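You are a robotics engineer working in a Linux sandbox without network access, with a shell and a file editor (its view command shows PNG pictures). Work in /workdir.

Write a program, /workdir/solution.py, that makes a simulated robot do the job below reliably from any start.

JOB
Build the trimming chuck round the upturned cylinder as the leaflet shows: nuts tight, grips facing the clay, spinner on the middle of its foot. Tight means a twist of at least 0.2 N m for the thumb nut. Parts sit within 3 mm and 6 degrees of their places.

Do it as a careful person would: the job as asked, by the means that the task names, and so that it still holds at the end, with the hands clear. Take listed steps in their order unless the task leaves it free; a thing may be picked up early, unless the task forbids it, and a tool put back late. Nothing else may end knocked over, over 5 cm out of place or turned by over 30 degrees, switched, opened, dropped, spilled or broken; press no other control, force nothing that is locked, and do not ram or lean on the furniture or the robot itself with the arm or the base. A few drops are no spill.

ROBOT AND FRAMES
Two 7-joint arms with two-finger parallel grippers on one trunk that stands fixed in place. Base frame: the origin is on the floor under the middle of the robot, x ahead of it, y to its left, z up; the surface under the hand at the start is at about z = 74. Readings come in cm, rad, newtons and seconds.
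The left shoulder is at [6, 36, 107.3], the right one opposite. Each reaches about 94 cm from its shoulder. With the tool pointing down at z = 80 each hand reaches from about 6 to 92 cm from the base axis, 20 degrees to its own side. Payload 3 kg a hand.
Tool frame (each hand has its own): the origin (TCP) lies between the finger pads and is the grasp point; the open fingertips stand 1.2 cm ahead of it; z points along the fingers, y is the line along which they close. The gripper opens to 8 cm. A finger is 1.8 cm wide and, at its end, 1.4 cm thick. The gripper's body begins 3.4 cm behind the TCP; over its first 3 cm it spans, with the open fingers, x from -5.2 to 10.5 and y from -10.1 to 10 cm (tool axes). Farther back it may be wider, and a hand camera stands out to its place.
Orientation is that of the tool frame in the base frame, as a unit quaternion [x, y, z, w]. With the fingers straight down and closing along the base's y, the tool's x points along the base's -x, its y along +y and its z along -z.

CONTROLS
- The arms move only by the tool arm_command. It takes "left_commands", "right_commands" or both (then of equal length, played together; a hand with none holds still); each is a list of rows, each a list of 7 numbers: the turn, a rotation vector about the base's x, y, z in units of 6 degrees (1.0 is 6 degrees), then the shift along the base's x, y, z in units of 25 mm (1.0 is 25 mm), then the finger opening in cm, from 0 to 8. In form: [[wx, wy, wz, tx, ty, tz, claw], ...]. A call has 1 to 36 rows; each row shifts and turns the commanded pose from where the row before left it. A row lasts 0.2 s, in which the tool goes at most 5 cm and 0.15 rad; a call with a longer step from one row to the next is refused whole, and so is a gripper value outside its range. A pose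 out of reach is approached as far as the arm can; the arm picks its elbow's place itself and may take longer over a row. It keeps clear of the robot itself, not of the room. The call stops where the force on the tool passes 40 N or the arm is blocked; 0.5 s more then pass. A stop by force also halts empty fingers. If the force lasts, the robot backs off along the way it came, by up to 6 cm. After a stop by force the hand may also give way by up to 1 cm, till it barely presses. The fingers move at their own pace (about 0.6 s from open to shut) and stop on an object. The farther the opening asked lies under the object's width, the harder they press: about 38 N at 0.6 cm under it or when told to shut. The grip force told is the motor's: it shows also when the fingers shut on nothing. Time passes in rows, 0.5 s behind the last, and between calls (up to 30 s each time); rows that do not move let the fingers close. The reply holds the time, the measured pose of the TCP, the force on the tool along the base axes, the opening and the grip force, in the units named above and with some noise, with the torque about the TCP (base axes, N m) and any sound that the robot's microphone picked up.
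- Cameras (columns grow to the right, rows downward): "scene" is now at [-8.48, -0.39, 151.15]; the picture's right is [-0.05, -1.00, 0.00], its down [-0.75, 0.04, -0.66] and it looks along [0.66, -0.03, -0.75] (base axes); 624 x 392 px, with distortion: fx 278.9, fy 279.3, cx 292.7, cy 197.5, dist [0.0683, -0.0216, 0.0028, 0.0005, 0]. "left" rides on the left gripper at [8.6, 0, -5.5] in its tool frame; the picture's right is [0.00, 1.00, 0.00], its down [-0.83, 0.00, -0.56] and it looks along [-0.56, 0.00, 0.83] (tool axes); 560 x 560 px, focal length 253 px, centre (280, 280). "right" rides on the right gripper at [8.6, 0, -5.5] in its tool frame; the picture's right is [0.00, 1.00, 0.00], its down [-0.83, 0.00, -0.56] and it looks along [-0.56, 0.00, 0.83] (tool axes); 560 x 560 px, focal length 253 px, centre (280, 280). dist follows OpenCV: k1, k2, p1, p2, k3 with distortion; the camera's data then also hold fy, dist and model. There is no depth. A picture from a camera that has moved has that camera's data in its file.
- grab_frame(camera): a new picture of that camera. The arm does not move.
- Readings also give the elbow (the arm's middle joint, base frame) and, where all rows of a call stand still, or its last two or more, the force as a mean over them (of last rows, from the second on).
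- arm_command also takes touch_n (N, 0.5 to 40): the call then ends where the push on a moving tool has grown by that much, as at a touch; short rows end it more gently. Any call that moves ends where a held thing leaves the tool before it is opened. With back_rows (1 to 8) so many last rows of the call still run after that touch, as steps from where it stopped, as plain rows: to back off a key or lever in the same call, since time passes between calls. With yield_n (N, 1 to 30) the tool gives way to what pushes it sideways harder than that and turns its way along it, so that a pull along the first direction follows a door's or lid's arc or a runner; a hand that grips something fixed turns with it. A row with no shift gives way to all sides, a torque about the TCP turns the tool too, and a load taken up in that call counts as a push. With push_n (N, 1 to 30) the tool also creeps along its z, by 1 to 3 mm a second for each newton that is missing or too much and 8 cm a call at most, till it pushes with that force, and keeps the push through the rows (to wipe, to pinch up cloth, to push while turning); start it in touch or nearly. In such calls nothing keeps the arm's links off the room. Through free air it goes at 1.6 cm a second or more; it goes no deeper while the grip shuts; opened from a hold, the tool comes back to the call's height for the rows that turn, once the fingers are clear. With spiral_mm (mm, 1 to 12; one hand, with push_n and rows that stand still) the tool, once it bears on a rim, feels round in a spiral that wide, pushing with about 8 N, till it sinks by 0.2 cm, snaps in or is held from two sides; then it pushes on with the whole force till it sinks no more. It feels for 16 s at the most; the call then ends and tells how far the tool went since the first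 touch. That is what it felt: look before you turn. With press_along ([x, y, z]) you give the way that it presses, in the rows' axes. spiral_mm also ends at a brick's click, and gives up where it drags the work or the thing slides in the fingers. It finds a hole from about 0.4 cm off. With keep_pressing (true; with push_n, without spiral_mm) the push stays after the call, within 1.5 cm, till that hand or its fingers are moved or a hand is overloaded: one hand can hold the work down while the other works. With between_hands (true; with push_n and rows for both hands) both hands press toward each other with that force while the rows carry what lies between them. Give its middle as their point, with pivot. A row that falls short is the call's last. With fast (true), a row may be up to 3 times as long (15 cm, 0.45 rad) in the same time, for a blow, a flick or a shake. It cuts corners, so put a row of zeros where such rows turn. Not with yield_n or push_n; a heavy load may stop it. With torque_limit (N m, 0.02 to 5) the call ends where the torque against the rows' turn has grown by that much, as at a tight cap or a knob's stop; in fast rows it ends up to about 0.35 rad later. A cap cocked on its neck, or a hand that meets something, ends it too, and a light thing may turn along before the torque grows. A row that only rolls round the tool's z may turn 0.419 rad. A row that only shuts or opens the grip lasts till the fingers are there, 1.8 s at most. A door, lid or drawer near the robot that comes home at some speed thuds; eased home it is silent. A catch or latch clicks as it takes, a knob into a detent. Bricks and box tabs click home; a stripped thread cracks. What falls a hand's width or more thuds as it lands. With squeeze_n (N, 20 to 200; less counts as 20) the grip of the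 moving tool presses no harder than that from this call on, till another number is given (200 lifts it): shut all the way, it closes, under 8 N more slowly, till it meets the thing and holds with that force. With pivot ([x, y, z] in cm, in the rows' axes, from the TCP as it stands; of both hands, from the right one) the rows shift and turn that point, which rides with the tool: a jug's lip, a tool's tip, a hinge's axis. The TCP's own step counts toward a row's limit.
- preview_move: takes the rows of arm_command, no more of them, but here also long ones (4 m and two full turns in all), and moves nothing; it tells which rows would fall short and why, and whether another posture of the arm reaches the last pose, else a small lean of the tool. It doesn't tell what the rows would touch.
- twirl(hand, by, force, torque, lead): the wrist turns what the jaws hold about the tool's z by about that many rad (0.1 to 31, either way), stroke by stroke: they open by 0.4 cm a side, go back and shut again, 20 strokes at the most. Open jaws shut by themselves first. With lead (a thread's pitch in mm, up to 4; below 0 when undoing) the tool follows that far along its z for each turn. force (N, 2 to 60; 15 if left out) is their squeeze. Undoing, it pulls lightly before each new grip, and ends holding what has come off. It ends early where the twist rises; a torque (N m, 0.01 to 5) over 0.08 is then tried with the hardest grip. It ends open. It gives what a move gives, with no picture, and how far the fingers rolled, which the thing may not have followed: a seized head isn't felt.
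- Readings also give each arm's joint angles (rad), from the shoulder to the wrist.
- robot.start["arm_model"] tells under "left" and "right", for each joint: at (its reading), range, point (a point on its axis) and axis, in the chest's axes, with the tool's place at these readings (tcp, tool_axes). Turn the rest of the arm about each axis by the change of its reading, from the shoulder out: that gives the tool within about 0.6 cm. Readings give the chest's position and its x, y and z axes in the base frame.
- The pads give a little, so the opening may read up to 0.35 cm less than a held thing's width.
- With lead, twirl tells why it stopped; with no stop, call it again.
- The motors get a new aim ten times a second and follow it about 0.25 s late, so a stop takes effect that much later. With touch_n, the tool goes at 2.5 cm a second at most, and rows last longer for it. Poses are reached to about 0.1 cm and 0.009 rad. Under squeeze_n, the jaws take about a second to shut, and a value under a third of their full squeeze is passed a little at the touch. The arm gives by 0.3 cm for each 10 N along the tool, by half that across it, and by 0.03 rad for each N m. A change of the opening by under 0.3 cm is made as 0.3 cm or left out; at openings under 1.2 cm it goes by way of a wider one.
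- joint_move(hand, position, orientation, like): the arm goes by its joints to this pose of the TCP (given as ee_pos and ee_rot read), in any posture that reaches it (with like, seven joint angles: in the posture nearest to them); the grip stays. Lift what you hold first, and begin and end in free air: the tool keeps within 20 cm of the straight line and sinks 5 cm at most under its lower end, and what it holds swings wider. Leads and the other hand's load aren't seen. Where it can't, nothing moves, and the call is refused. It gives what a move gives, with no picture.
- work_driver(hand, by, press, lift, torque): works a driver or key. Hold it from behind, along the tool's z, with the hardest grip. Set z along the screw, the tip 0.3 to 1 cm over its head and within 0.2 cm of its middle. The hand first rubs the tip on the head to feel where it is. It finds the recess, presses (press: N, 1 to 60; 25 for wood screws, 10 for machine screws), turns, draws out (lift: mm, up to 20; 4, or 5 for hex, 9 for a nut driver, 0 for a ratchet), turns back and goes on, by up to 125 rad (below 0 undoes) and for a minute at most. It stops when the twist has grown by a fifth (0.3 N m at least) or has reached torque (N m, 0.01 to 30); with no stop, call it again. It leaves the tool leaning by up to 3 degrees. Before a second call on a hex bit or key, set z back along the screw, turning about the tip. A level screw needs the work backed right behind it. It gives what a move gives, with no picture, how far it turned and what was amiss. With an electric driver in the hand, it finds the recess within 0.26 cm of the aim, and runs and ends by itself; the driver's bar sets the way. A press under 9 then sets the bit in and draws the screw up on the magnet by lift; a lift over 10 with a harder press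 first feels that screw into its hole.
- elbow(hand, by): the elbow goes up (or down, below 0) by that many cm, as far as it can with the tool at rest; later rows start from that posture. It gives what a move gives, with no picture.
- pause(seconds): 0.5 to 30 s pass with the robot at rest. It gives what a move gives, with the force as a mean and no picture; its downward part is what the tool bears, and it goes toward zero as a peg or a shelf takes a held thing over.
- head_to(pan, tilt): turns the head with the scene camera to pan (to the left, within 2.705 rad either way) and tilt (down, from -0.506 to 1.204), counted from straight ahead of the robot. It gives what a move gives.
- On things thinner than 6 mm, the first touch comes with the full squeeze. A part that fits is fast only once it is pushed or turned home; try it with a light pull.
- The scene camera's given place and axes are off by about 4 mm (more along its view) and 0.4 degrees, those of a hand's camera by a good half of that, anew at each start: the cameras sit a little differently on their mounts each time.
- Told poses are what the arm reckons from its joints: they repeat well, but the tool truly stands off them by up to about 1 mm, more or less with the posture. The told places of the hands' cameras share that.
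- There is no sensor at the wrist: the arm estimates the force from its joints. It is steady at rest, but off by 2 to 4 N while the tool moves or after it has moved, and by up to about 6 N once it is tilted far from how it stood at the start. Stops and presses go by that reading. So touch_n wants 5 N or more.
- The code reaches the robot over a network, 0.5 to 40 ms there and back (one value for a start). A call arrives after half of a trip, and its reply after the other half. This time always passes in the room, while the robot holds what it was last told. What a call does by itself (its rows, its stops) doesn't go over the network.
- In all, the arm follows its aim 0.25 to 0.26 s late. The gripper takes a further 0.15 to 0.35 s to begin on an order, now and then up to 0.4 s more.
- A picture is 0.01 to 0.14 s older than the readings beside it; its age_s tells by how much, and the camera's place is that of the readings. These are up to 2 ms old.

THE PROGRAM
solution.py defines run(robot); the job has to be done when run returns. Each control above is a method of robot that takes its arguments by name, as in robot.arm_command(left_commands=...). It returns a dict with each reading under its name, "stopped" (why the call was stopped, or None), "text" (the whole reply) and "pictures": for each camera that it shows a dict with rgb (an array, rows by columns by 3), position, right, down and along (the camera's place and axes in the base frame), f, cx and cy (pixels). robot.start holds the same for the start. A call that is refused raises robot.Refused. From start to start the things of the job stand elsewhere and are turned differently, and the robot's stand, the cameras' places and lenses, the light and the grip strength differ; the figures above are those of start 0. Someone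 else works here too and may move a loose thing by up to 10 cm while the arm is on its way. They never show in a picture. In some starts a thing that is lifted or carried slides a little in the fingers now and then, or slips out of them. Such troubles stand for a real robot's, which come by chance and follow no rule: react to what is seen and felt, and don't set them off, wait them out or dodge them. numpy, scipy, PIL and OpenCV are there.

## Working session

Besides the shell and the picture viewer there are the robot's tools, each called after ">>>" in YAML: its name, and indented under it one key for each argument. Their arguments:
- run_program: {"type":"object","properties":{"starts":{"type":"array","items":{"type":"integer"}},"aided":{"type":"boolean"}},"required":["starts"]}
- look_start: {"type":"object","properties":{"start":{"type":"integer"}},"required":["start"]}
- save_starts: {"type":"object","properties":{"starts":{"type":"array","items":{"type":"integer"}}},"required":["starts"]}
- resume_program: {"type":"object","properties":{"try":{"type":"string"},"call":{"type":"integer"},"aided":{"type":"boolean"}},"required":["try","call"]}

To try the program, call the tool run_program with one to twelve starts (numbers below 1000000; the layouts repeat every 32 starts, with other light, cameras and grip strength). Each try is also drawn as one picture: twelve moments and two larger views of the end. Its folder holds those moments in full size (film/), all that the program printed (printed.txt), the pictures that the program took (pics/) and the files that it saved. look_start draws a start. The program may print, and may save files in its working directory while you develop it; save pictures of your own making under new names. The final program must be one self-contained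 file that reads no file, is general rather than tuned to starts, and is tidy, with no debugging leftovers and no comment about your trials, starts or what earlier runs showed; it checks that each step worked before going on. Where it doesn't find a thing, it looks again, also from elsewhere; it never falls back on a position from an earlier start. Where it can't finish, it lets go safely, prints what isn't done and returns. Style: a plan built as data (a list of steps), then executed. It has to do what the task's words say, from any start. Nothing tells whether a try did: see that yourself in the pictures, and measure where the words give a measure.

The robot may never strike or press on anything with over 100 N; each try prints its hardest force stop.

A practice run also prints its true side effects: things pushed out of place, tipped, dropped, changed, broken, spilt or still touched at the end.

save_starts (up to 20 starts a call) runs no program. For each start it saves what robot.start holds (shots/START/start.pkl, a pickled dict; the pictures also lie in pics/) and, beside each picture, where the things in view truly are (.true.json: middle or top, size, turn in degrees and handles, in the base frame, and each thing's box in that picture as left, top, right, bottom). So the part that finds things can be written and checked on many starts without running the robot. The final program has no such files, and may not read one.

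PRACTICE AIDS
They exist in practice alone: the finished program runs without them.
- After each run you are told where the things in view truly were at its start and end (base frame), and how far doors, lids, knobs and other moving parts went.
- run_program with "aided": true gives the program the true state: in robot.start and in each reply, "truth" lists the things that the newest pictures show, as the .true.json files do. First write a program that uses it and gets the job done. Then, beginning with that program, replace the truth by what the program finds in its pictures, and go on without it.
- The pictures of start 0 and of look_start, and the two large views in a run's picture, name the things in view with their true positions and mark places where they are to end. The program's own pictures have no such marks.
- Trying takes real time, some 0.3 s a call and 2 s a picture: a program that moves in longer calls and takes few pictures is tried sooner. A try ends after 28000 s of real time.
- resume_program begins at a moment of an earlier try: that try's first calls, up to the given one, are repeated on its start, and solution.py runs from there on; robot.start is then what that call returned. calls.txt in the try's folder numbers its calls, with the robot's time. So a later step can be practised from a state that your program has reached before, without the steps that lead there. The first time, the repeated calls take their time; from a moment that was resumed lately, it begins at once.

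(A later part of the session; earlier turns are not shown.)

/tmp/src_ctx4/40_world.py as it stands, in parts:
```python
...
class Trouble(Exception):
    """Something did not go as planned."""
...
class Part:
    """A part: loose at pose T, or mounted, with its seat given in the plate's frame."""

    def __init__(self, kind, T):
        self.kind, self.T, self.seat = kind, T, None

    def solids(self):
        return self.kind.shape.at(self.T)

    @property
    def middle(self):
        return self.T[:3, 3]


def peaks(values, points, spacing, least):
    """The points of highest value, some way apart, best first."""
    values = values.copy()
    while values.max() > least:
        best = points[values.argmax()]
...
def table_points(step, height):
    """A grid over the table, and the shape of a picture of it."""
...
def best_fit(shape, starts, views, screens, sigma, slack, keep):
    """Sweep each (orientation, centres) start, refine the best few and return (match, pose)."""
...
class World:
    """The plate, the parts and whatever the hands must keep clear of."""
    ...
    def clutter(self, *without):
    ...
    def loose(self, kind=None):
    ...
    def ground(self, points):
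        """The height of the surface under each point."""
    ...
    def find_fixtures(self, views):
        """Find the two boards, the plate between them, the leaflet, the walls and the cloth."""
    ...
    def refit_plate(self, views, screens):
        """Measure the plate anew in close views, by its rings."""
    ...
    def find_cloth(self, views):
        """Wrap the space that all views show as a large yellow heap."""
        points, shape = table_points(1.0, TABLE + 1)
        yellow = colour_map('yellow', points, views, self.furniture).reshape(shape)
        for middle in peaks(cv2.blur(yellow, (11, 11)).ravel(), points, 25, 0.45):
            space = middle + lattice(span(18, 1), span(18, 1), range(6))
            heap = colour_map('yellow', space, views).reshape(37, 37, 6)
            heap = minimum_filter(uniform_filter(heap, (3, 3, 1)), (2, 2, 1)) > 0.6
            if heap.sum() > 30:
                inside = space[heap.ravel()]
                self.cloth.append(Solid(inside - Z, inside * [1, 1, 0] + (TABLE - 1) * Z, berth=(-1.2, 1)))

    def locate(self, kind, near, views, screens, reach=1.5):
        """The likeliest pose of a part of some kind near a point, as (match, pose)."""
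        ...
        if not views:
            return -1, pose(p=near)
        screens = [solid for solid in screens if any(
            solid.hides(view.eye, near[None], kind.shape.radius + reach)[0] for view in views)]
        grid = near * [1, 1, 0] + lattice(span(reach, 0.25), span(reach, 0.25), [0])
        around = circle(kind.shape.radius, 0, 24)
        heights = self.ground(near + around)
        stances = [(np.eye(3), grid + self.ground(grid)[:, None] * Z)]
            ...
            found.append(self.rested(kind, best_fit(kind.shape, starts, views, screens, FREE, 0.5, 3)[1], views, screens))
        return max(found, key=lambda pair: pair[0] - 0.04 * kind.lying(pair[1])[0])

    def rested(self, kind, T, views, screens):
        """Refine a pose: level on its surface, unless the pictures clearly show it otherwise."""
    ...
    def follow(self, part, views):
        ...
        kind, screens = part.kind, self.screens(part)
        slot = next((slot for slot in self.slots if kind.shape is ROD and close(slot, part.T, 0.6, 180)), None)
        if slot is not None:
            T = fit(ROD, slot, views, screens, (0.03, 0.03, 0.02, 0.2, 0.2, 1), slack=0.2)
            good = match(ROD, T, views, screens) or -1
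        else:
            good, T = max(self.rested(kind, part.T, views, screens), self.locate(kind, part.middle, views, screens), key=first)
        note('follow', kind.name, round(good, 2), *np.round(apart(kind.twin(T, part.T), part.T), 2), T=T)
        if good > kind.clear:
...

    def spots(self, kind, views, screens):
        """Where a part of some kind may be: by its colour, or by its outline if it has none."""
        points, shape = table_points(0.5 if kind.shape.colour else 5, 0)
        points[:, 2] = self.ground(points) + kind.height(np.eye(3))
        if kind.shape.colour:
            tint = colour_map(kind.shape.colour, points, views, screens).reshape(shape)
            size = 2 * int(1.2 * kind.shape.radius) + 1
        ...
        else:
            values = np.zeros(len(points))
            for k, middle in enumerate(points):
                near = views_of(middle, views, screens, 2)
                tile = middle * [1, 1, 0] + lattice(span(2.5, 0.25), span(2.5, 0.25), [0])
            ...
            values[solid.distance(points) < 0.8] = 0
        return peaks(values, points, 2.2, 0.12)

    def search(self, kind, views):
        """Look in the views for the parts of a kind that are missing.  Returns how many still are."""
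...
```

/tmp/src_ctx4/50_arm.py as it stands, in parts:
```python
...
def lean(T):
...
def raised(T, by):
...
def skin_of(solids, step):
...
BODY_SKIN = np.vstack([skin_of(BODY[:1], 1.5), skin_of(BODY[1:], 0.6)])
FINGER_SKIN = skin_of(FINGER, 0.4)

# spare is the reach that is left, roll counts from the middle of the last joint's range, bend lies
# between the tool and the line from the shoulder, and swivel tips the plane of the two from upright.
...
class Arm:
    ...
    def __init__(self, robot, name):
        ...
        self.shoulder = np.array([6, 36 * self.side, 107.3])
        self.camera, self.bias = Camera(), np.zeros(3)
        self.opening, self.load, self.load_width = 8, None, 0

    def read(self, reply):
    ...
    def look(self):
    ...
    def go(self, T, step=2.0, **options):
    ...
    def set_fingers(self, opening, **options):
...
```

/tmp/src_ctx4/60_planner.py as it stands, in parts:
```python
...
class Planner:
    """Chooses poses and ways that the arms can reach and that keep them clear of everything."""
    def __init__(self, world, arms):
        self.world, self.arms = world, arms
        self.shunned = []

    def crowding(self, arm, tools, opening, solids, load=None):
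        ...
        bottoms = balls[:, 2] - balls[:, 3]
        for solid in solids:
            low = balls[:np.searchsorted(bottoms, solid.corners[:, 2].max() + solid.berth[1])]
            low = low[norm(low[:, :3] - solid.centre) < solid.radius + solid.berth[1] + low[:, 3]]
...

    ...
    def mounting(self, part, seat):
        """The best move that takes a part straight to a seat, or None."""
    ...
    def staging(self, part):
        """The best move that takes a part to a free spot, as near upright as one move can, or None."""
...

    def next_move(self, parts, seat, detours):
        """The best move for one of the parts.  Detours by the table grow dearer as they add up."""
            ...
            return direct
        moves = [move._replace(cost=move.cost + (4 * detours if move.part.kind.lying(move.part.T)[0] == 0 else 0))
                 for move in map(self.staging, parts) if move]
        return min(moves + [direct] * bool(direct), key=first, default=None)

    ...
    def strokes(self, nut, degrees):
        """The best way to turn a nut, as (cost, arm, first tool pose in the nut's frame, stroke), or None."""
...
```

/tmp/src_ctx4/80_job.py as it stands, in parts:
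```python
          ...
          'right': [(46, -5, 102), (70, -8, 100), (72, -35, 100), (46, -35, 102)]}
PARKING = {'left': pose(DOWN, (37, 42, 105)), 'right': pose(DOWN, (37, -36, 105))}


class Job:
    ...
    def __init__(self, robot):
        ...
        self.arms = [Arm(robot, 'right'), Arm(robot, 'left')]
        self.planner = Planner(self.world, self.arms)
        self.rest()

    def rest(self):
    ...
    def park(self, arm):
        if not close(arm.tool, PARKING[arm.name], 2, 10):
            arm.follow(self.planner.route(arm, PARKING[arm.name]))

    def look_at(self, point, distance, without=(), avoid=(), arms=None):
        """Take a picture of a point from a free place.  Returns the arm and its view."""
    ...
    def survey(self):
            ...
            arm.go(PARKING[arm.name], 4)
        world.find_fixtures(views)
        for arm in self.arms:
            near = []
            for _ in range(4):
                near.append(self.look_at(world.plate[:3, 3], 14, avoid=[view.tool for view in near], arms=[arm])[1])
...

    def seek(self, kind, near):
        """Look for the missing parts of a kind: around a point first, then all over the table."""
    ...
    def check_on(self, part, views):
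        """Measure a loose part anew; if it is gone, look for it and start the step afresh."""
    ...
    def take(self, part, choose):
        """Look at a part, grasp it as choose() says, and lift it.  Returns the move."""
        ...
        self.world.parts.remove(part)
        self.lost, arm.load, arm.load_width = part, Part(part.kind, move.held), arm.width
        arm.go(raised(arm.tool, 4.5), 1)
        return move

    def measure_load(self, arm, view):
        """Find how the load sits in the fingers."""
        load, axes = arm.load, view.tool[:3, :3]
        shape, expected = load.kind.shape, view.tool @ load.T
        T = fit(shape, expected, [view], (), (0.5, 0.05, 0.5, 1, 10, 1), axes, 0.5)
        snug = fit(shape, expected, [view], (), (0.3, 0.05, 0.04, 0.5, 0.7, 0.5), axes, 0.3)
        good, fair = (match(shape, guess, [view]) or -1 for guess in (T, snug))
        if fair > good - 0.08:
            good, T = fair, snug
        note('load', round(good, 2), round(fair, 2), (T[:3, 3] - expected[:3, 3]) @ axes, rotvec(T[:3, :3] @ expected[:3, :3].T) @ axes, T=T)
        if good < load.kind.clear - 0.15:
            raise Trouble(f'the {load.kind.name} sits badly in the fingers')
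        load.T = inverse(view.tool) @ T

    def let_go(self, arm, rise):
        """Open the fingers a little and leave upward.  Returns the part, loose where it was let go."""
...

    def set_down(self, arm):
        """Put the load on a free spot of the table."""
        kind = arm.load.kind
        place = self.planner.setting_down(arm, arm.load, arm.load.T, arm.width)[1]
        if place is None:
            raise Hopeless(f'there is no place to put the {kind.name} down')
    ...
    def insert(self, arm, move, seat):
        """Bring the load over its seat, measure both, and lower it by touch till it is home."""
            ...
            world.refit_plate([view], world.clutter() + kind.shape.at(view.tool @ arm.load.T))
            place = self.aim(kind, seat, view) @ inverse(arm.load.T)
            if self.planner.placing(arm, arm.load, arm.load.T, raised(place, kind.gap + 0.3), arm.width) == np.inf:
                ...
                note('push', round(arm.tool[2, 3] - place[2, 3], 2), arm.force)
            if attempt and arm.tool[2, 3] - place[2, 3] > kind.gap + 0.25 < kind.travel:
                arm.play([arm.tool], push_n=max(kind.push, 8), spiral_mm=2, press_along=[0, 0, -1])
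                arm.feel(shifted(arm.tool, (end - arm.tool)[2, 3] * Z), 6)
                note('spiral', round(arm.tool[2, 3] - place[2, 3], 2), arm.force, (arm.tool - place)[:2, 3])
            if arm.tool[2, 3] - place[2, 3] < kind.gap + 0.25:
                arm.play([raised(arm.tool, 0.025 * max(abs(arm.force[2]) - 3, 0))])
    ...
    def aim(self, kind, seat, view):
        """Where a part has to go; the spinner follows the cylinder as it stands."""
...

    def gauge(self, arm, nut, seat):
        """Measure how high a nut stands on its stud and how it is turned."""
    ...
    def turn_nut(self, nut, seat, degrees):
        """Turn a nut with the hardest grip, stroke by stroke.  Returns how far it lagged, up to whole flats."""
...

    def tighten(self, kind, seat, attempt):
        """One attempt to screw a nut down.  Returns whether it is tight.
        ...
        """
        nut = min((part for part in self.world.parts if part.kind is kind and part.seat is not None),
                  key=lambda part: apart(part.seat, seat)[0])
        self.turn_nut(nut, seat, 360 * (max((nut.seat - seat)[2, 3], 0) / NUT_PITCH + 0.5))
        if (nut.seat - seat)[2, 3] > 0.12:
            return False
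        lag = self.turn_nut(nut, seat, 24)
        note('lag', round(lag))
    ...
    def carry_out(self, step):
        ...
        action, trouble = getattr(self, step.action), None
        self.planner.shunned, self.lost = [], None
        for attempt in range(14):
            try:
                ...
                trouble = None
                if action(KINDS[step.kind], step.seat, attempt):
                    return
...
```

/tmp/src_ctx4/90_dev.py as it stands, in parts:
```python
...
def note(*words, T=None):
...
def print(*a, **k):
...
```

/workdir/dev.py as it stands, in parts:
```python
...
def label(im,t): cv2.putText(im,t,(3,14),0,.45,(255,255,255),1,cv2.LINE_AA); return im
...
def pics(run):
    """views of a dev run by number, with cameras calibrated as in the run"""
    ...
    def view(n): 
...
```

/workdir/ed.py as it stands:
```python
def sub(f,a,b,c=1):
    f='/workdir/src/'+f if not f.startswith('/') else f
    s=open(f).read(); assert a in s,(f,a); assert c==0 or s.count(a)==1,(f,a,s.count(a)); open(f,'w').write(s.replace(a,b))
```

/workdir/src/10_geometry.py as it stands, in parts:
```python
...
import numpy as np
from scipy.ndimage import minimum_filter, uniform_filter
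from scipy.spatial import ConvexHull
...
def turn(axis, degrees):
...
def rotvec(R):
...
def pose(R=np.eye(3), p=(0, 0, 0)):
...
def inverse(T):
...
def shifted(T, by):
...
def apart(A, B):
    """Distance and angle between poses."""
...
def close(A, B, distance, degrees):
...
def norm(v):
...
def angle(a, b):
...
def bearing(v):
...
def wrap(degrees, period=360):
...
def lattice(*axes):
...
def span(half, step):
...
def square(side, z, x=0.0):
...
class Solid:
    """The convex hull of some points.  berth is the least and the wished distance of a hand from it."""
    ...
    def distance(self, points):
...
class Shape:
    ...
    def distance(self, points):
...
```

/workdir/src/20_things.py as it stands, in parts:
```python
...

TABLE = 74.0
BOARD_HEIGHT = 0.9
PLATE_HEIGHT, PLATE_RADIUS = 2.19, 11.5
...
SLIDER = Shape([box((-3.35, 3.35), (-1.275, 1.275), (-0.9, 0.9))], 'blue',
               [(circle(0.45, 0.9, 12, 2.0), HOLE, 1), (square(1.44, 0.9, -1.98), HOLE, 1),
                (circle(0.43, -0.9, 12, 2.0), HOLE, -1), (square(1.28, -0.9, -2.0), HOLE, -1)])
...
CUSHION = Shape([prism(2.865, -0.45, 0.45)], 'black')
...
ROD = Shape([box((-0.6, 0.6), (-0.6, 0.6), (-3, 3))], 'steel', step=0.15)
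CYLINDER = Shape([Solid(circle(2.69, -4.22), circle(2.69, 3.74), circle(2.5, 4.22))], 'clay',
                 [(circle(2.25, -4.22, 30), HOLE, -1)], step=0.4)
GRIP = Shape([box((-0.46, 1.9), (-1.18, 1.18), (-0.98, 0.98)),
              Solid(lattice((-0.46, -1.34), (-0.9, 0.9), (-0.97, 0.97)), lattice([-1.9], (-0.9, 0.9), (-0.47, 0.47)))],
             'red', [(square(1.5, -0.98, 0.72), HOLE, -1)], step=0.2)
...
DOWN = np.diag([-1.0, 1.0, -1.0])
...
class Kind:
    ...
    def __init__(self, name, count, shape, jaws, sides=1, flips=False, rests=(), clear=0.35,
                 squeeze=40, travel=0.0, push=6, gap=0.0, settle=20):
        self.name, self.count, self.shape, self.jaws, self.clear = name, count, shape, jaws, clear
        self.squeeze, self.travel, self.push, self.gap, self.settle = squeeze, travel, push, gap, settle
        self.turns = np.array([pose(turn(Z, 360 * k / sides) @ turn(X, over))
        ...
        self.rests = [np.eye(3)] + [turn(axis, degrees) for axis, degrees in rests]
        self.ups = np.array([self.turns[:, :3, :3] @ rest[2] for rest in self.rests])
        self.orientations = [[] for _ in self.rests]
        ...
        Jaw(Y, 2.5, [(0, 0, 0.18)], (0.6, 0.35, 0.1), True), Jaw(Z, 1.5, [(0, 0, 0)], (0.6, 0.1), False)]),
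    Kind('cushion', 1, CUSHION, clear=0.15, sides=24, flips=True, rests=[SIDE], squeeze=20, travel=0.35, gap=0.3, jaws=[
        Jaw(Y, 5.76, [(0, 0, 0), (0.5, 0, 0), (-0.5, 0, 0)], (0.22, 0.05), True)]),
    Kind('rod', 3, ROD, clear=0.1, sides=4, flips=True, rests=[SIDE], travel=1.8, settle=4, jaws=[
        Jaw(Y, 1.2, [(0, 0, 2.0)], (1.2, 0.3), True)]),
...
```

View /workdir/v/a.png

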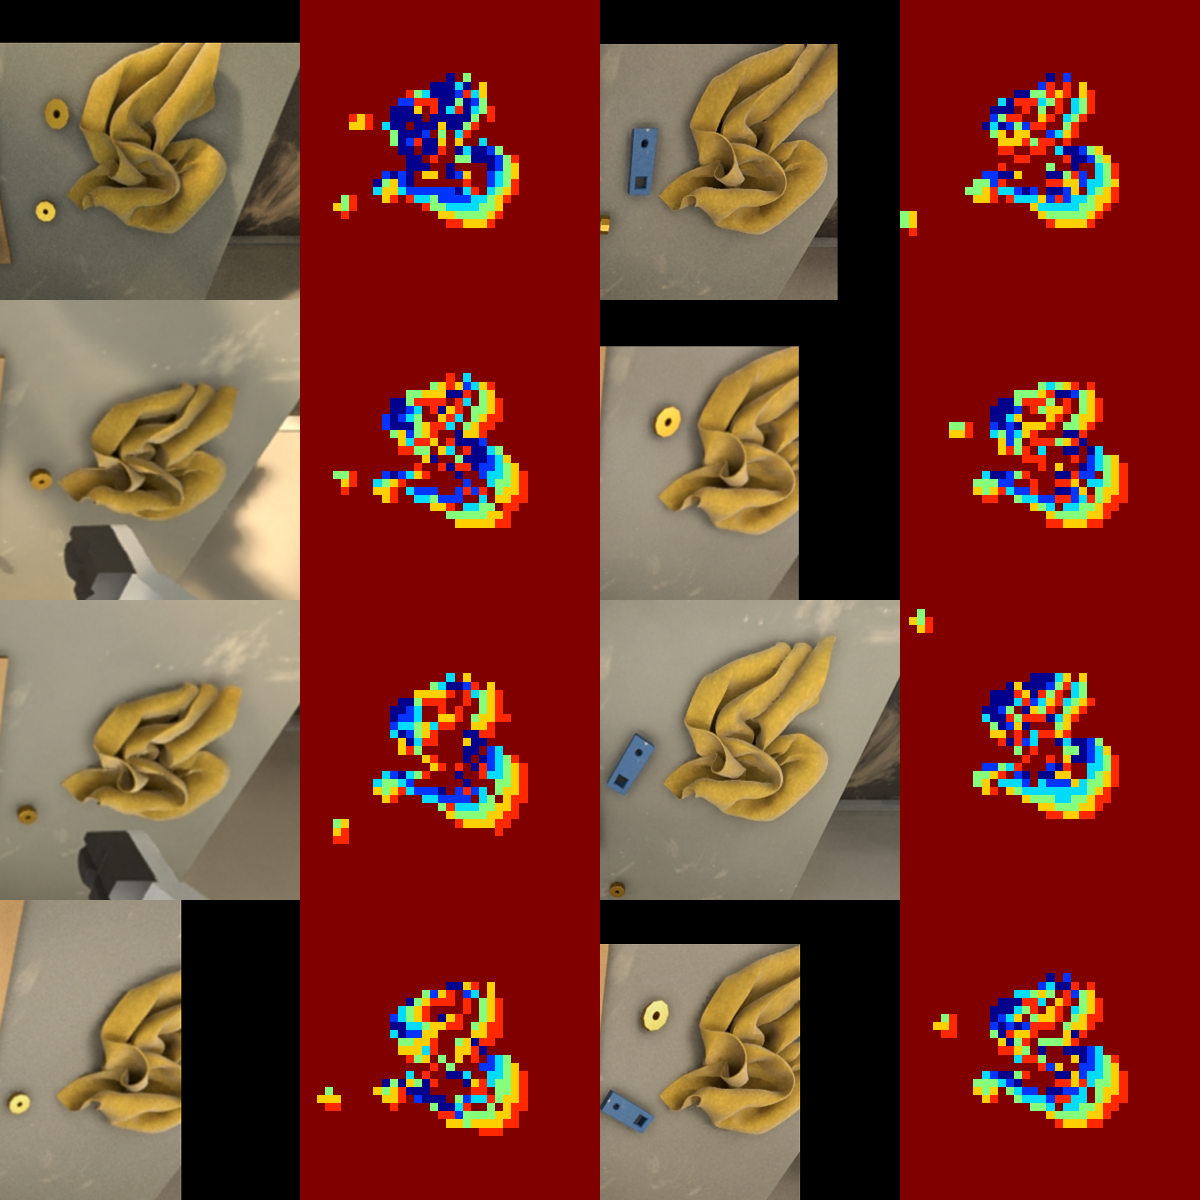

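View /workdir/v/b.png

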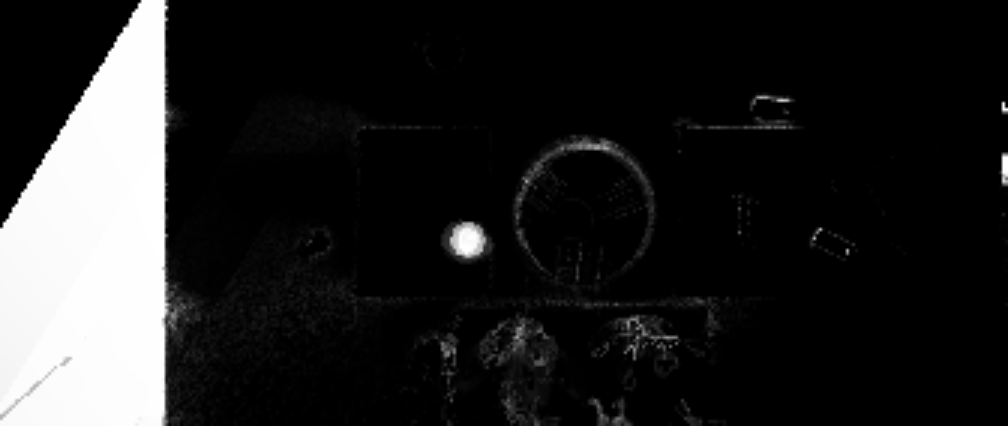

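```bash
cd /workdir && python3 - <<'EOF'
from ed import sub
# ---- world
sub('10_geometry.py','from scipy.ndimage import minimum_filter, uniform_filter','from scipy import ndimage')
sub('40_world.py','''        """Wrap the space that all views show as a large yellow heap."""
        points, shape = table_points(1.0, TABLE + 1)
        yellow = colour_map('yellow', points, views, self.furniture).reshape(shape)
        for middle in peaks(cv2.blur(yellow, (11, 11)).ravel(), points, 25, 0.45):
            space = middle + lattice(span(18, 1), span(18, 1), range(6))
            heap = colour_map('yellow', space, views).reshape(37, 37, 6)
            heap = minimum_filter(uniform_filter(heap, (3, 3, 1)), (2, 2, 1)) > 0.6
            if heap.sum() > 30:
                inside = space[heap.ravel()]
                self.cloth.append(Solid(inside - Z, inside * [1, 1, 0] + (TABLE - 1) * Z, berth=(-1.2, 1)))
''','''        """Wrap each large yellow heap, sector by sector, in solids that rise from its rim."""
        points, shape = table_points(1.0, TABLE + 1)
        yellow = colour_map('yellow', points, views, self.furniture).reshape(shape) > 0.5
        heaps, _ = ndimage.label(ndimage.binary_opening(ndimage.binary_fill_holes(yellow), np.ones((3, 3))))
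        points[:, 2] += np.minimum(1.5 * ndimage.distance_transform_edt(heaps), 4).ravel()
        for heap in np.flatnonzero(np.bincount(heaps.ravel())[1:] > 80) + 1:
            tops = points[heaps.ravel() == heap]
            for way in range(0, 360, 45):
                sector = tops[np.abs(wrap(bearing((tops - tops.mean(0)).T) - way)) < 30]
                feet = (sector[:, None] * [1, 1, 0] + square(0.6, TABLE - 3)).reshape(-1, 3)
                self.cloth += [Solid(sector, feet, berth=(-0.8, 1))] if len(sector) else []
''')
sub('40_world.py','''            return -1, pose(p=near)
''','''            return -1, pose(p=near)
        for slot in self.slots if kind.shape is ROD else ():
            if norm(slot[:3, 3] - near) < 1:
                start = slot[:3, :3], slot[:3, 3] + lattice(span(0.6, 0.1), span(0.6, 0.1), [0])
                return best_fit(ROD, [start], views, screens, (0.3, 0.3, 0.003, 0.01, 0.01, 3), 0.2, 1)
''')
sub('40_world.py',"pair[0] - 0.04 * kind.lying(pair[1])[0])","pair[0] - kind.unlikely[kind.lying(pair[1])[0]])")
sub('40_world.py','''        slot = next((slot for slot in self.slots if kind.shape is ROD and close(slot, part.T, 0.6, 180)), None)
        if slot is not None:
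            T = fit(ROD, slot, views, screens, (0.03, 0.03, 0.02, 0.2, 0.2, 1), slack=0.2)
            good = match(ROD, T, views, screens) or -1
        else:
            good, T = max(self.rested(kind, part.T, views, screens), self.locate(kind, part.middle, views, screens), key=first)
''','''        good, T = self.locate(kind, part.middle, views, screens)
        if kind.shape is not ROD:
            good, T = max(self.rested(kind, part.T, views, screens), (good, T), key=first)
''')
sub('40_world.py','''by its colour, or by its outline if it has none."""
        points, shape = table_points(0.5 if kind.shape.colour else 5, 0)
        points[:, 2] = self.ground(points) + kind.height(np.eye(3))
        if kind.shape.colour:
''','''by its colour, or, if it is a rod, in the rack or by its outline."""
        points, shape = table_points(5 if kind.shape is ROD else 0.5, 0)
        points[:, 2] = self.ground(points) + kind.height(np.eye(3))
        if kind.shape is not ROD:
''')
sub('40_world.py','''        else:
            values = np.zeros(len(points))
''','''        else:
            yield from (slot[:3, 3] for slot in self.slots)
            values = np.zeros(len(points))
''')
sub('40_world.py','''        return peaks(values, points, 2.2, 0.12)
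''','''        values[np.abs(points[:, 1] - self.plate[1, 3]) > TABLE_REACH] = 0
        yield from peaks(values, points, 2.2, 0.12)
''')
sub('20_things.py','TABLE = 74.0\n','TABLE, TABLE_REACH = 74.0, 63\n')
sub('20_things.py','''        self.ups = np.array''','''        self.unlikely = [0] + [0.12 if shape is SLIDER else 0.03] * len(rests)
        self.ups = np.array''')
sub('20_things.py',"Kind('cushion', 1, CUSHION, clear=0.15,","Kind('cushion', 1, CUSHION, clear=0.25,")
sub('20_things.py',"Kind('rod', 3, ROD, clear=0.1, sides=4, flips=True, rests=[SIDE], travel=1.8, settle=4,","Kind('rod', 3, ROD, clear=0.12, sides=4, flips=True, rests=[SIDE], travel=1.8, short=0.9, settle=4,")
sub('20_things.py',"push=6, gap=0.0, settle=20):","push=6, gap=0.0, short=0.25, settle=20):")
sub('20_things.py',"self.squeeze, self.travel, self.push, self.gap, self.settle = squeeze, travel, push, gap, settle","self.squeeze, self.travel, self.push = squeeze, travel, push\n        self.gap, self.short, self.settle = gap, short, settle")
EOF
cat > w5.py <<'EOF'
exec(open('dev.py').read())
for s in map(int,sys.argv[1:]):
    V=pics(f'018_start{s}'); views=[V(n) for n in range(1,17)]; t0=time.time()
    w=World(); w.find_fixtures(views[:8]); w.refit_plate(views[8:],w.clutter())
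    TR={(t['name'],tuple(t['centre'])):t for v in views for t in v.truth}.values()
    w.parts=[Part(KINDS['rod'],q) for q in w.slots]; log=[]
    loc=w.locate
    def spy(kind,*a,**k):
        r=loc(kind,*a,**k); T=r[1]; t=min((t for t in TR if t['name'].endswith(kind.name)),key=lambda t:norm(T[:3,3]-t['centre'])); e=norm(T[:3,3]-t['centre'])
        log.append(f"{kind.name[:3]} {r[0]:.2f}"+(f" e{e:.1f}" if e>.35 else '')+(f" t{angle(T[:3,2],Z):.0f}/{t['tilt']}" if e<2 and abs(angle(T[:3,2],Z)-t['tilt'])>6 else '')); return r
    w.locate=spy
    for name in ('cylinder', 'slider', 'grip', 'cushion', 'spinner', 'nut'): w.search(KINDS[name], views)
    print(s,len(w.parts),len(w.cloth),f'{time.time()-t0:.0f}s',' | '.join(log), 'cloth dist',np.round(sorted(min(c.distance(p.middle) for c in w.cloth) for p in w.parts)[:2],1),flush=True)
EOF
python3 w5.py 10 2 3 4 > /tmp/a.txt & python3 w5.py 6 7 9 13; wait; cat /tmp/a.txt
```

```text
6 15 8 23s cyl 0.44 | sli 0.75 | sli 0.78 | sli 0.69 | gri 1.04 | gri 0.81 | gri 0.78 | cus 0.63 | spi -0.14 e48.2 | spi -0.25 e74.2 | spi -0.25 e44.8 | spi 0.73 | nut 0.88 | nut 0.75 | nut 0.66 cloth dist [ 5.  14.1]
7 15 8 26s cyl 0.36 | sli 0.89 | sli 0.85 | sli 0.79 | gri 0.82 | gri 0.78 | gri 0.78 | cus 0.48 | spi 0.07 e50.6 | spi -0.12 e74.2 | spi -0.17 e73.6 | spi 0.68 | nut 0.96 t180/0 | nut 1.01 | nut 0.92 e0.4 cloth dist [ 5.5 11.9]
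9 15 8 29s cyl 0.50 | sli 0.84 | sli 0.50 | sli 0.66 | sli 0.41 e1.3 | gri 0.93 | gri 0.87 | gri 0.70 | cus 0.64 | spi -0.19 e72.7 | spi -0.07 e59.8 | spi -0.20 e61.7 | spi 0.80 | nut 0.73 t180/0 | nut 0.69 | nut 0.53 t180/0 | nut 0.18 e22.8 | nut 0.07 e59.0 | nut -0.06 e21.9 | nut 0.14 e6.9 cloth dist [ 5.9 14.6]
13 15 8 24s cyl 0.34 | sli 0.59 | sli 0.51 | sli 0.91 | gri 0.55 | gri 0.61 | gri 0.78 | cus 0.39 | spi -0.07 e74.1 | spi -0.26 e56.4 | spi 0.10 e51.4 | spi 0.48 | spi 0.09 e51.4 | nut 0.71 | nut 0.58 | nut 0.68 e0.4 cloth dist [5.2 5.8]
10 15 8 25s cyl 0.48 e0.4 | sli 0.61 | sli 0.55 | sli 0.51 | gri 0.77 e0.4 | gri 0.55 | gri 0.54 e0.4 | cus 0.63 e0.4 | spi -0.05 e67.5 | spi -0.01 e74.7 | spi -0.12 e76.5 | spi 0.45 e0.4 | spi 0.02 e91.3 | nut 0.83 | nut 0.91 | nut 0.90 cloth dist [3.8 3.9]
2 15 8 24s cyl 0.50 | sli 0.78 | sli 0.91 | sli 0.80 | gri 1.05 | gri 0.90 | gri 1.03 | cus 0.75 | spi -0.01 e59.7 | spi -0.07 e53.0 | spi -0.12 e70.3 | spi 0.95 | nut 0.83 | nut 0.94 | nut 0.81 cloth dist [4.  8.5]
3 15 8 24s cyl 0.50 | sli 0.55 | sli 0.72 | sli 0.62 | gri 1.17 | gri 0.71 | gri 1.09 | cus 0.49 | spi 0.11 e56.5 | spi -0.12 e44.8 | spi -0.11 e74.4 | spi 0.78 | nut 0.74 | nut 0.84 | nut 0.76 cloth dist [ 3.8 14. ]
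4 15 8 23s cyl 0.42 | sli 0.71 | sli 0.76 | sli 0.78 | gri 0.85 | gri 0.77 | gri 0.66 | cus 0.50 | spi -0.18 e75.5 | spi -0.17 e67.2 | spi -0.21 e63.2 | spi 0.96 | nut 0.86 | nut 0.97 | nut 0.92 cloth dist [ 4.4 14. ]
```

```bash
cd /workdir && sed -i "s/'cushion', 'spinner', 'nut'):/'cushion', 'nut', 'spinner'):/" src/80_job.py && cat > w6.py <<'EOF'
exec(open('u4.py').read())
for k in sys.argv[1:]:
    K=KINDS[k]; D=[d for d in data(k) if d['what']=='follow' and norm(np.array(d['t']['centre'])-d['view'].tool[:3,3])<16]; D=D[::max(1,len(D)//22)]
    out=[]
    for d in D:
        v=d['view']; c=np.array(d['t']['centre']); w=World(); g=min((74,74.9,76.19),key=lambda g:abs(g+K.height(np.eye(3) if d['t']['tilt']<45 or d['t']['tilt']>135 else turn(X,90))-c[2]))
        w.ground=lambda p:np.full(len(p),g); res=[]; r0=w.rested
        def spy(*a): r=r0(*a); res.append((r[0],K.lying(r[1])[0])); return r
        w.rested=spy; w.locate(K,c,[v],[])
        sc=[max([s for s,r in res if r==j],default=-1) for j in range(len(K.rests))]
        out.append(f"t{d['t']['tilt']}:"+','.join(f'{x:.2f}' for x in sc))
    print(k,' '.join(out),flush=True)
EOF
python3 w6.py nut cylinder spinner > /tmp/a.txt & python3 w6.py slider grip cushion; wait; cat /tmp/a.txt
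```

```text
slider t0:1.08,0.24,0.24,1.02 t0:0.81,0.18,0.18,0.64 t0:1.00,0.27,0.25,0.97 t0:0.76,0.10,0.10,0.63 t0:0.71,0.16,0.16,0.60 t0:0.80,0.16,0.16,0.75 t0:0.86,0.12,0.12,0.71 t0:0.67,0.10,0.10,0.68 t0:0.85,-0.11,-0.06,0.67 t0:0.88,0.10,-0.09,0.85 t0:0.83,0.09,0.09,0.71 t0:0.87,0.09,0.09,0.73 t0:0.91,0.16,0.16,0.80 t0:0.81,0.12,0.12,0.65 t0:0.76,0.15,0.15,0.80 t0:0.79,-0.10,-0.10,0.80 t9:0.49,0.09,0.06,0.53 t0:0.69,0.14,0.08,0.73 t0:0.90,0.08,0.16,0.91 t0:0.79,0.17,0.17,0.67 t0:0.95,0.16,0.15,0.84 t0:0.86,0.15,0.21,0.77
grip t0:1.22,0.41,0.40,0.29,1.10 t0:1.10,0.39,0.39,0.16,0.98 t0:0.96,0.45,0.45,0.40,0.83 t0:0.87,0.21,0.24,0.38,0.72 t0:1.08,0.39,0.36,0.31,0.96 t0:0.86,0.31,0.25,0.39,0.72 t0:0.99,0.29,0.30,0.17,0.87 t0:0.96,0.35,0.39,0.14,0.86 t0:0.88,0.23,0.23,0.16,0.79 t0:0.83,0.35,0.34,0.36,0.71 t0:0.79,0.25,0.25,0.54,0.66 t0:0.72,0.22,0.22,0.28,0.59 t90:0.53,0.87,0.73,0.45,0.48 t180:0.85,0.38,0.49,0.58,0.98 t180:0.78,0.32,0.33,0.62,0.87 t180:0.71,0.20,0.20,0.40,0.90 t180:0.70,0.24,0.38,0.46,0.86 t180:0.65,0.23,0.23,0.42,0.78 t180:0.78,0.25,0.31,0.56,1.00 t180:0.69,0.22,0.22,0.39,0.85 t180:0.73,0.31,0.31,0.51,0.85 t180:0.69,0.25,0.25,0.39,0.88 t0:0.96,0.59,0.56,0.27,0.86 t0:1.13,0.37,0.45,0.35,1.01 t0:1.01,0.35,0.35,0.17,0.89 t0:1.00,0.28,0.28,0.19,0.88 t0:1.00,0.34,0.34,0.18,0.88 t0:0.99,0.35,0.32,0.14,0.88 t0:1.02,0.32,0.32,0.27,0.90
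cushion t0:0.80,0.30 t0:0.72,-0.04 t2:0.53,0.22 t2:0.57,-0.02 t2:0.59,0.01 t2:0.55,0.17 t2:0.46,0.19 t2:0.31,0.03 t0:0.76,0.29 t0:0.63,0.03 t0:0.60,0.16 t0:0.55,-0.12 t0:0.74,0.28 t0:0.72,0.21 t0:0.76,0.04 t0:0.72,-0.23 t17:0.22,-0.11 t17:0.20,-0.01 t3:0.54,0.15 t3:0.55,0.16 t3:0.37,-0.04 t3:0.27,0.02 t3:0.26,0.07 t3:0.32,-0.07 t3:0.27,-0.04 t4:0.22,-0.02 t4:0.42,0.04 t4:0.37,0.01 t0:0.63,-0.00 t0:0.63,-0.19 t2:0.34,0.18 t2:0.33,0.22 t2:0.31,0.22 t2:0.31,0.01 t2:0.49,-0.02
nut t0:1.00,0.37,0.66 t0:1.00,0.18,0.60 t0:1.12,0.30,0.70 t0:0.95,0.23,0.57 t0:1.03,0.22,0.63 t0:0.87,0.10,0.58 t0:0.85,0.28,0.52 t0:0.99,0.12,0.57 t0:1.00,0.23,0.63 t0:1.04,0.15,0.64 t0:1.05,0.21,0.63 t0:1.08,0.40,0.64 t0:0.62,0.15,0.62 t90:0.34,0.63,0.27 t0:1.02,0.27,0.64 t0:0.97,0.09,0.56 t0:0.65,-0.04,0.25 t0:0.95,0.29,0.61 t0:1.06,0.40,0.71 t0:1.01,0.21,0.57 t0:1.04,0.21,0.60 t0:1.03,0.27,0.60 t0:1.05,0.17,0.61 t0:1.03,0.23,0.59 t0:1.04,0.30,0.73 t0:1.03,0.13,0.67
cylinder t0:0.65,-0.02,0.06 t0:0.59,-0.02,0.03 t0:0.68,0.01,0.10 t0:0.60,0.05,0.09 t90:-0.18,0.27,-0.25 t90:-0.30,0.21,-0.29 t180:0.16,-0.13,0.27 t180:0.29,-0.06,0.41 t90:-0.22,0.56,-0.38 t90:-0.28,0.42,-0.30 t0:0.42,-0.21,-0.12 t0:0.45,-0.11,-0.12 t11:0.47,-0.18,-0.00 t11:0.40,-0.04,-0.19
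spinner t0:0.91,0.09,0.51 t0:0.84,0.23,0.40 t0:0.85,0.19,0.42 t0:0.90,0.24,0.47 t0:0.99,0.27,0.53 t0:0.88,0.25,0.51 t0:0.84,0.26,0.51 t0:0.82,0.28,0.51 t0:0.86,0.31,0.53 t0:0.86,0.29,0.54 t0:1.00,0.27,0.54 t0:0.85,0.25,0.55 t0:0.86,0.27,0.57 t0:0.88,0.24,0.53 t0:0.89,0.21,0.53 t0:0.85,0.23,0.56 t0:0.94,0.16,0.55 t0:0.84,0.24,0.57 t0:0.85,0.24,0.56 t0:0.86,0.22,0.54 t0:0.89,0.08,0.55 t0:0.78,0.24,0.50 t0:0.86,0.26,0.54 t0:0.88,0.10,0.58 t0:0.88,0.28,0.56 t0:0.94,0.15,0.57 t0:0.87,0.24,0.57 t0:0.92,0.03,0.46 t0:0.78,-0.14,0.38
```

```bash
cd /workdir && python3 - <<'EOF'
from ed import sub
sub('20_things.py',"[0.12 if shape is SLIDER else 0.03]","[0.03 if shape in (GRIP, CYLINDER) else 0.1]")
sub('20_things.py',"CUSHION, clear=0.25,","CUSHION, clear=0.18,")
sub('40_world.py','''    """A part: loose at pose T, or mounted, with its seat given in the plate's frame."""

    def __init__(self, kind, T):
        self.kind, self.T, self.seat = kind, T, None
''','''    """A part: loose at pose T, or mounted, with its seat given in the plate's frame.

    In a hand, T is its pose in the tool frame, and seen is the pose that best fits its picture:
    the two differ because the grip squashes it.
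    """

    def __init__(self, kind, T):
        self.kind, self.T, self.seat, self.seen = kind, T, None, T
''')
# ---- arms / planner
sub('50_arm.py','''        self.camera, self.bias = Camera(), np.zeros(3)
''','''        self.parking = pose(DOWN, (37, 42, 105) if name == 'left' else (56, -35, 104))
        self.camera, self.bias = Camera(), np.zeros(3)
''')
sub('50_arm.py','''FINGER_SKIN = skin_of(FINGER, 0.4)
''','''FINGER_SKIN = skin_of(FINGER, 0.4)
PARKED_HAND = box((-6, 10.5), (-10.5, 10.5), (-35, 1.2), berth=(2, 6))
''')
sub('60_planner.py','''        self.shunned = []
''','''        self.shunned, self.detours = [], 0
''')
sub('60_planner.py','''        for solid in solids:
            low =''','''        for solid in solids + [PARKED_HAND.at(other.parking) for other in self.arms if other is not arm]:
            low =''')
sub('60_planner.py','''    def next_move(self, parts, seat, detours):''','''    def next_move(self, parts, seat):''')
sub('60_planner.py','''        moves = [move._replace(cost=move.cost + (4 * detours if move.part.kind.lying(move.part.T)[0] == 0 else 0))
                 for move in map(self.staging, parts) if move]
''','''        moves = [move._replace(cost=move.cost + 4 * self.detours * move.part.upright)
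                 for move in map(self.staging, parts) if move]
''')
sub('40_world.py','''        return self.T[:3, 3]

''','''        return self.T[:3, 3]

    @property
    def upright(self):
        return self.kind.lying(self.T)[0] == 0

''')
# ---- job
sub('80_job.py',"PARKING = {'left': pose(DOWN, (37, 42, 105)), 'right': pose(DOWN, (37, -36, 105))}\n","HELD = (0.5, 0.05, 0.5, 1, 10, 1)\nSLID = (0.002, 0.002, 0.5, 0.01, 0.01, 0.01)\n")
sub('80_job.py','PARKING[arm.name]','arm.parking',0)
sub('80_job.py','''        world.find_fixtures(views)
''','''        world.find_fixtures(views)
        room = min(wall.distance(self.arms[0].parking[:3, 3]) for wall in world.walls)
        self.arms[0].parking = shifted(self.arms[0].parking, -np.clip(room - 20, 0, 13) * Y)
''')
sub('80_job.py','''        self.lost, arm.load, arm.load_width = part, Part(part.kind, move.held), arm.width
        arm.go(raised(arm.tool, 4.5), 1)
        return move
''','''        self.lost, arm.load, arm.load_width = part, Part(part.kind, move.held), arm.width
        self.record_load(arm, arm.look())
        arm.go(raised(arm.tool, 4.5), 1)
        return move

    def record_load(self, arm, view):
        """Note how a part looks that has just been grasped and is known to lie as planned, or nearly."""
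        load, screens = arm.load, self.world.screens()
        planned = view.tool @ load.T
        seen = fit(load.kind.shape, planned, [view], screens, HELD, view.tool[:3, :3])
        good, fair = (match(load.kind.shape, T, [view], screens) or -1 for T in (seen, planned))
        note('record', round(good, 2), round(fair, 2), (seen - planned)[:3, 3] @ view.tool[:3, :3], rotvec(seen[:3, :3] @ planned[:3, :3].T) @ view.tool[:3, :3], T=planned)
        if good > load.kind.clear:
            load.seen = inverse(view.tool) @ seen
            load.T = shifted(load.T, (load.seen - load.T)[1, 3] * Y)
            if good > max(fair + 0.2, 0.6) and not close(seen, planned, 0.7, 4):
                load.T = load.seen
''')
a=open('src/80_job.py').read(); i=a.index('    def measure_load'); j=a.index('    def let_go')
sub('80_job.py',a[i:j],'''    def measure_load(self, arm, view):
        """Follow the load if it has slid or turned in the fingers since it was last seen."""
        load, axes = arm.load, view.tool[:3, :3]
        shape, before = load.kind.shape, view.tool @ load.seen
        guesses = [before] + [fit(shape, before, [view], (), sigma, axes) for sigma in (SLID, HELD)]
        goods = np.array([match(shape, T, [view]) or -1 for T in guesses])
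        seen = inverse(view.tool) @ guesses[(goods - [0, 0.08, 0.25]).argmax()]
        note('load', goods, (seen - load.seen)[:3, 3], rotvec(seen[:3, :3] @ load.seen[:3, :3].T), T=view.tool @ seen @ inverse(load.seen) @ load.T)
        if goods.max() < load.kind.clear - 0.2:
            raise Trouble(f'the {load.kind.name} sits badly in the fingers')
        load.T, load.seen = seen @ inverse(load.seen) @ load.T, seen

''')
sub('80_job.py','''        kind = arm.load.kind
        place = self.planner.setting_down''','''        kind = arm.load.kind
        self.planner.detours += 1
        place = self.planner.setting_down''')
sub('80_job.py',"place = self.aim(kind, seat, view) @ inverse(arm.load.T)","place = self.aim(kind, seat, [view], kind.shape.at(view.tool @ arm.load.T)) @ inverse(arm.load.T)")
sub('80_job.py',"if attempt and arm.tool[2, 3] - place[2, 3] > kind.gap + 0.25 < kind.travel:","if attempt and arm.tool[2, 3] - place[2, 3] > kind.gap + kind.short < kind.travel:")
sub('80_job.py',"spiral_mm=2,","spiral_mm=1 + attempt,")
sub('80_job.py',"if arm.tool[2, 3] - place[2, 3] < kind.gap + 0.25:","if arm.tool[2, 3] - place[2, 3] < kind.gap + kind.short:")
a=open('src/80_job.py').read(); i=a.index('    def aim'); j=a.index('    def gauge')
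sub('80_job.py',a[i:j],'''    def aim(self, kind, seat, views, screens):
        """Where a part has to go; the spinner follows the cylinder as the views show it."""
        goal = self.world.plate @ seat
        if kind.shape is SPINNER:
            cylinder = next(part for part in self.world.parts if part.kind.shape is CYLINDER)
            T = fit(CYLINDER, cylinder.T, views, screens + self.world.screens(cylinder), SEATED, slack=0.3)
            note('cylinder', (T - cylinder.T)[:3, 3], T=T)
            goal[:2, 3] = T[:2, 3]
        return goal

    def is_home(self, part, seat, views):
        """Whether the views show a part on its seat.  If so, it counts as mounted."""
        kind, screens = part.kind, self.world.screens(part)
        self.world.refit_plate(views, self.world.clutter())
        goal = kind.twin(self.aim(kind, seat, views, []), part.T)
        T = fit(kind.shape, goal, views, screens, SEATED, slack=0.3)
        good = match(kind.shape, T, views, screens) or -1
        note('home', kind.name, round(good, 2), (T - goal)[:3, 3], rotvec(T[:3, :3] @ goal[:3, :3].T), T=T)
        home = good > kind.clear - 0.05 and close(T, goal, 0.22, 4 if len(kind.turns) < 10 else 20)
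        part.T, part.seat = T, inverse(self.world.plate) @ T if home else None
        return home

    def clear_way(self, works, keep, near):
        """Move aside a loose part that stands in the way of something; failing that, allow brushing the cloth."""
        for part in sorted(self.world.loose(), key=lambda part: min(norm(part.middle - point) for point in near))[:7]:
            if part not in keep:
                self.world.parts.remove(part)
                helps = works()
                self.world.parts.append(part)
                if helps and self.planner.staging(part):
                    return self.put_aside(part)
        self.world.cloth, self.blocked = [], self.blocked + 1
        raise (Trouble if self.blocked < 4 else Hopeless)('the way is blocked')

    def put_aside(self, part):
        self.set_down(self.take(part, lambda: self.planner.staging(part)).arm)

    # ---- the steps

    def mount(self, kind, seat):
        """One attempt to put a part of a kind on its seat.  Returns whether it is there."""
        world, planner = self.world, self.planner
        if not world.loose(kind):
            self.seek(kind, world.plate[:3, 3])
        strays = [part for part in world.loose() if norm((part.T - world.plate)[:2, 3]) < PLATE_RADIUS]
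        for part in strays:
            if part.kind is not kind:
                return self.put_aside(part)
        parts = strays or world.loose(kind)
        move = planner.next_move(parts, seat)
        if move is None:
            for part in parts:
                self.check_on(part, [self.look_at(part.middle, 9, [part])[1]])
            move = planner.next_move(parts, seat)
        if move is None:
            return self.clear_way(lambda: planner.next_move(parts, seat), parts, [part.middle for part in parts])
        part = move.part
        if not move.final and planner.detours > 1 and part.upright and part.middle[0] < 55 and not self.blocked:
            return self.clear_way(lambda: planner.mounting(part, seat), [part], [world.plate[:3, 3], part.middle])
        move = self.take(part, lambda: planner.next_move([part], seat))
        if not move.final:
            return self.set_down(move.arm)
        self.insert(move.arm, move, seat)
        part = self.let_go(move.arm, kind.travel + 3 + 2 * (kind.shape is CYLINDER))
        move.arm.set_fingers(6)
        views = [move.arm.look()]
        if not self.is_home(part, seat, views):
            views.append(self.look_at(part.middle, 9, [part], [views[0].tool], [move.arm])[1])
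            if not self.is_home(part, seat, views):
                self.check_on(part, views)
        return part.seat is not None

''')
sub('80_job.py',"SLID = (","SEATED = (0.3, 0.3, 0.05, 1, 1, 10)\nSLID = (")
sub('80_job.py','def tighten(self, kind, seat, attempt):','def tighten(self, kind, seat):')
sub('80_job.py','''        nut = min((part for part in self.world.parts if part.kind is kind and part.seat is not None),
                  key=lambda part: apart(part.seat, seat)[0])
        self.turn_nut(nut, seat, 360 * (max((nut.seat - seat)[2, 3], 0) / NUT_PITCH + 0.5))
        if (nut.seat - seat)[2, 3] > 0.12:
            return False
''','''        nut = next((part for part in self.world.parts if part.seat is not None and close(part.seat, seat, 1, 181)), None)
        if nut is None:
            self.mount(kind, raised(seat, NUT_TRAVEL))
            return False
        self.turn_nut(nut, seat, 360 * (max((nut.seat - seat)[2, 3], 0) / NUT_PITCH + 0.5))
        slack = (nut.seat - seat)[2, 3]
        if slack > NUT_TRAVEL - 0.1:
            nut.seat = None
            raise Trouble('the nut has not caught the thread')
        if slack > 0.12:
            return False
''')
sub('80_job.py','''        self.planner.shunned, self.lost = [], None
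        for attempt in range(14):''','''        self.planner.shunned, self.planner.detours, self.blocked = [], 0, 0
        for _ in range(14):''')
sub('80_job.py',"step.seat, attempt):","step.seat):")
sub('80_job.py','''        self.planner = Planner(self.world, self.arms)
''','''        self.planner = Planner(self.world, self.arms)
        self.lost, self.blocked = None, 0
''')
EOF
./build.sh "[s for k,s in enumerate(PLAN) if k not in (4,6,8)]"; cat t15.py
```

```text
1739 solution.py
exec(open('dev.py').read())
def simulate(w,tag):
    arms=[Arm(None,'left'),Arm(None,'right')]
    for a in arms: a.tool=pose(DOWN,(38,38*a.side,105)); a.width=8
    pl=Planner(w,arms); out=[]; t00=time.time()
    def goto(a,T):
        try: n=len(pl.route(a,T))
        except Trouble: out.append('NOROUTE')
        a.tool=T
    for st in PLAN:
        kind=KINDS[st.kind]; t0=time.time()
        if st.action=='tighten':
            r=pl.strokes(raised(last.T,-.6))
            out.append('NOSTROKE' if r is None else f"~{r[1].name[0]}{lean(r[2][0]):.0f}/{12*(len(r[2])-1)}"); last.seat=st.seat; w.set_plate(w.plate); continue
        for n in range(4):
            loose=[p for p in w.parts if p.kind is kind and p.seat is None]
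            m=pl.next_move(loose,st.seat,n)
            if m is None: out.append(f'FAIL {kind.name} {[p.T[:3,3] for p in loose]}'); p=loose[0]; p.seat=st.seat; w.set_plate(w.plate); last=p; break
            a,p=m.arm,m.part
            c,lk=pl.lookout(a,p.T[:3,3],9,(p,))
            if lk is None: out.append('NOLOOK')
            else: goto(a,lk)
            a.opening=a.width=m.opening
            goto(a,backed(m.pick,5)); a.tool=raised(m.pick,4)
            place=m.place if m.final else pl.setting_down(a,p,m.held,m.width)[1]
            w.parts.remove(p); a.load=Part(kind,m.held); a.width=m.width
            goto(a,raised(place,kind.travel+3)); a.load=None; w.parts.append(p)
            out.append(f"{kind.name[:3] if m.final else 'STAGE'}.{a.name[0]}{lean(m.pick):.0f}>{lean(place):.0f}({m.cost:.0f})"+(f'[{time.time()-t0:.0f}s]' if time.time()-t0>10 else ''))
            p.T=place@m.held
            if m.final: p.seat=inverse(w.plate)@raised(p.T,-kind.gap); w.set_plate(w.plate); last=p; break
            R=align(kind.lying(p.T)[1],Z)@p.T[:3,:3]; p.T=pose(R,[*p.T[:2,3],74+kind.height(R)])
        else: out.append('LOOP'); p.seat=st.seat; w.set_plate(w.plate); last=p
    print(tag,f'{time.time()-t00:.0f}s',' '.join(out),flush=True)
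if __name__=='__main__':
    for s in [int(a) for a in sys.argv[1:]]: simulate(fake_world(truth_of(s)),s)
```

```bash
cd /workdir && python3 - <<'EOF'
from ed import sub
f='/workdir/t15.py'
sub(f,"a.tool=pose(DOWN,(38,38*a.side,105))","a.tool=a.parking")
sub(f,"r=pl.strokes(raised(last.T,-.6))","r=pl.strokes(raised(last.T,-.6),2300)")
sub(f,"{lean(r[2][0]):.0f}/{12*(len(r[2])-1)}","{lean(r[2]):.0f}/{r[3]}")
sub(f,"m=pl.next_move(loose,st.seat,n)","pl.detours=n; m=pl.next_move(loose,st.seat)")
sub(f,"    pl=Planner(w,arms)","    arms[1].parking=shifted(arms[1].parking,-np.clip(min(q.distance(arms[1].parking[:3,3]) for q in w.walls)-20,0,13)*Y)\n    pl=Planner(w,arms)")
EOF
(nohup python3 t15.py 14 0 1 5 8 11 12 15 > /tmp/t15.txt 2>&1 &)
```

```text
(no output)
```

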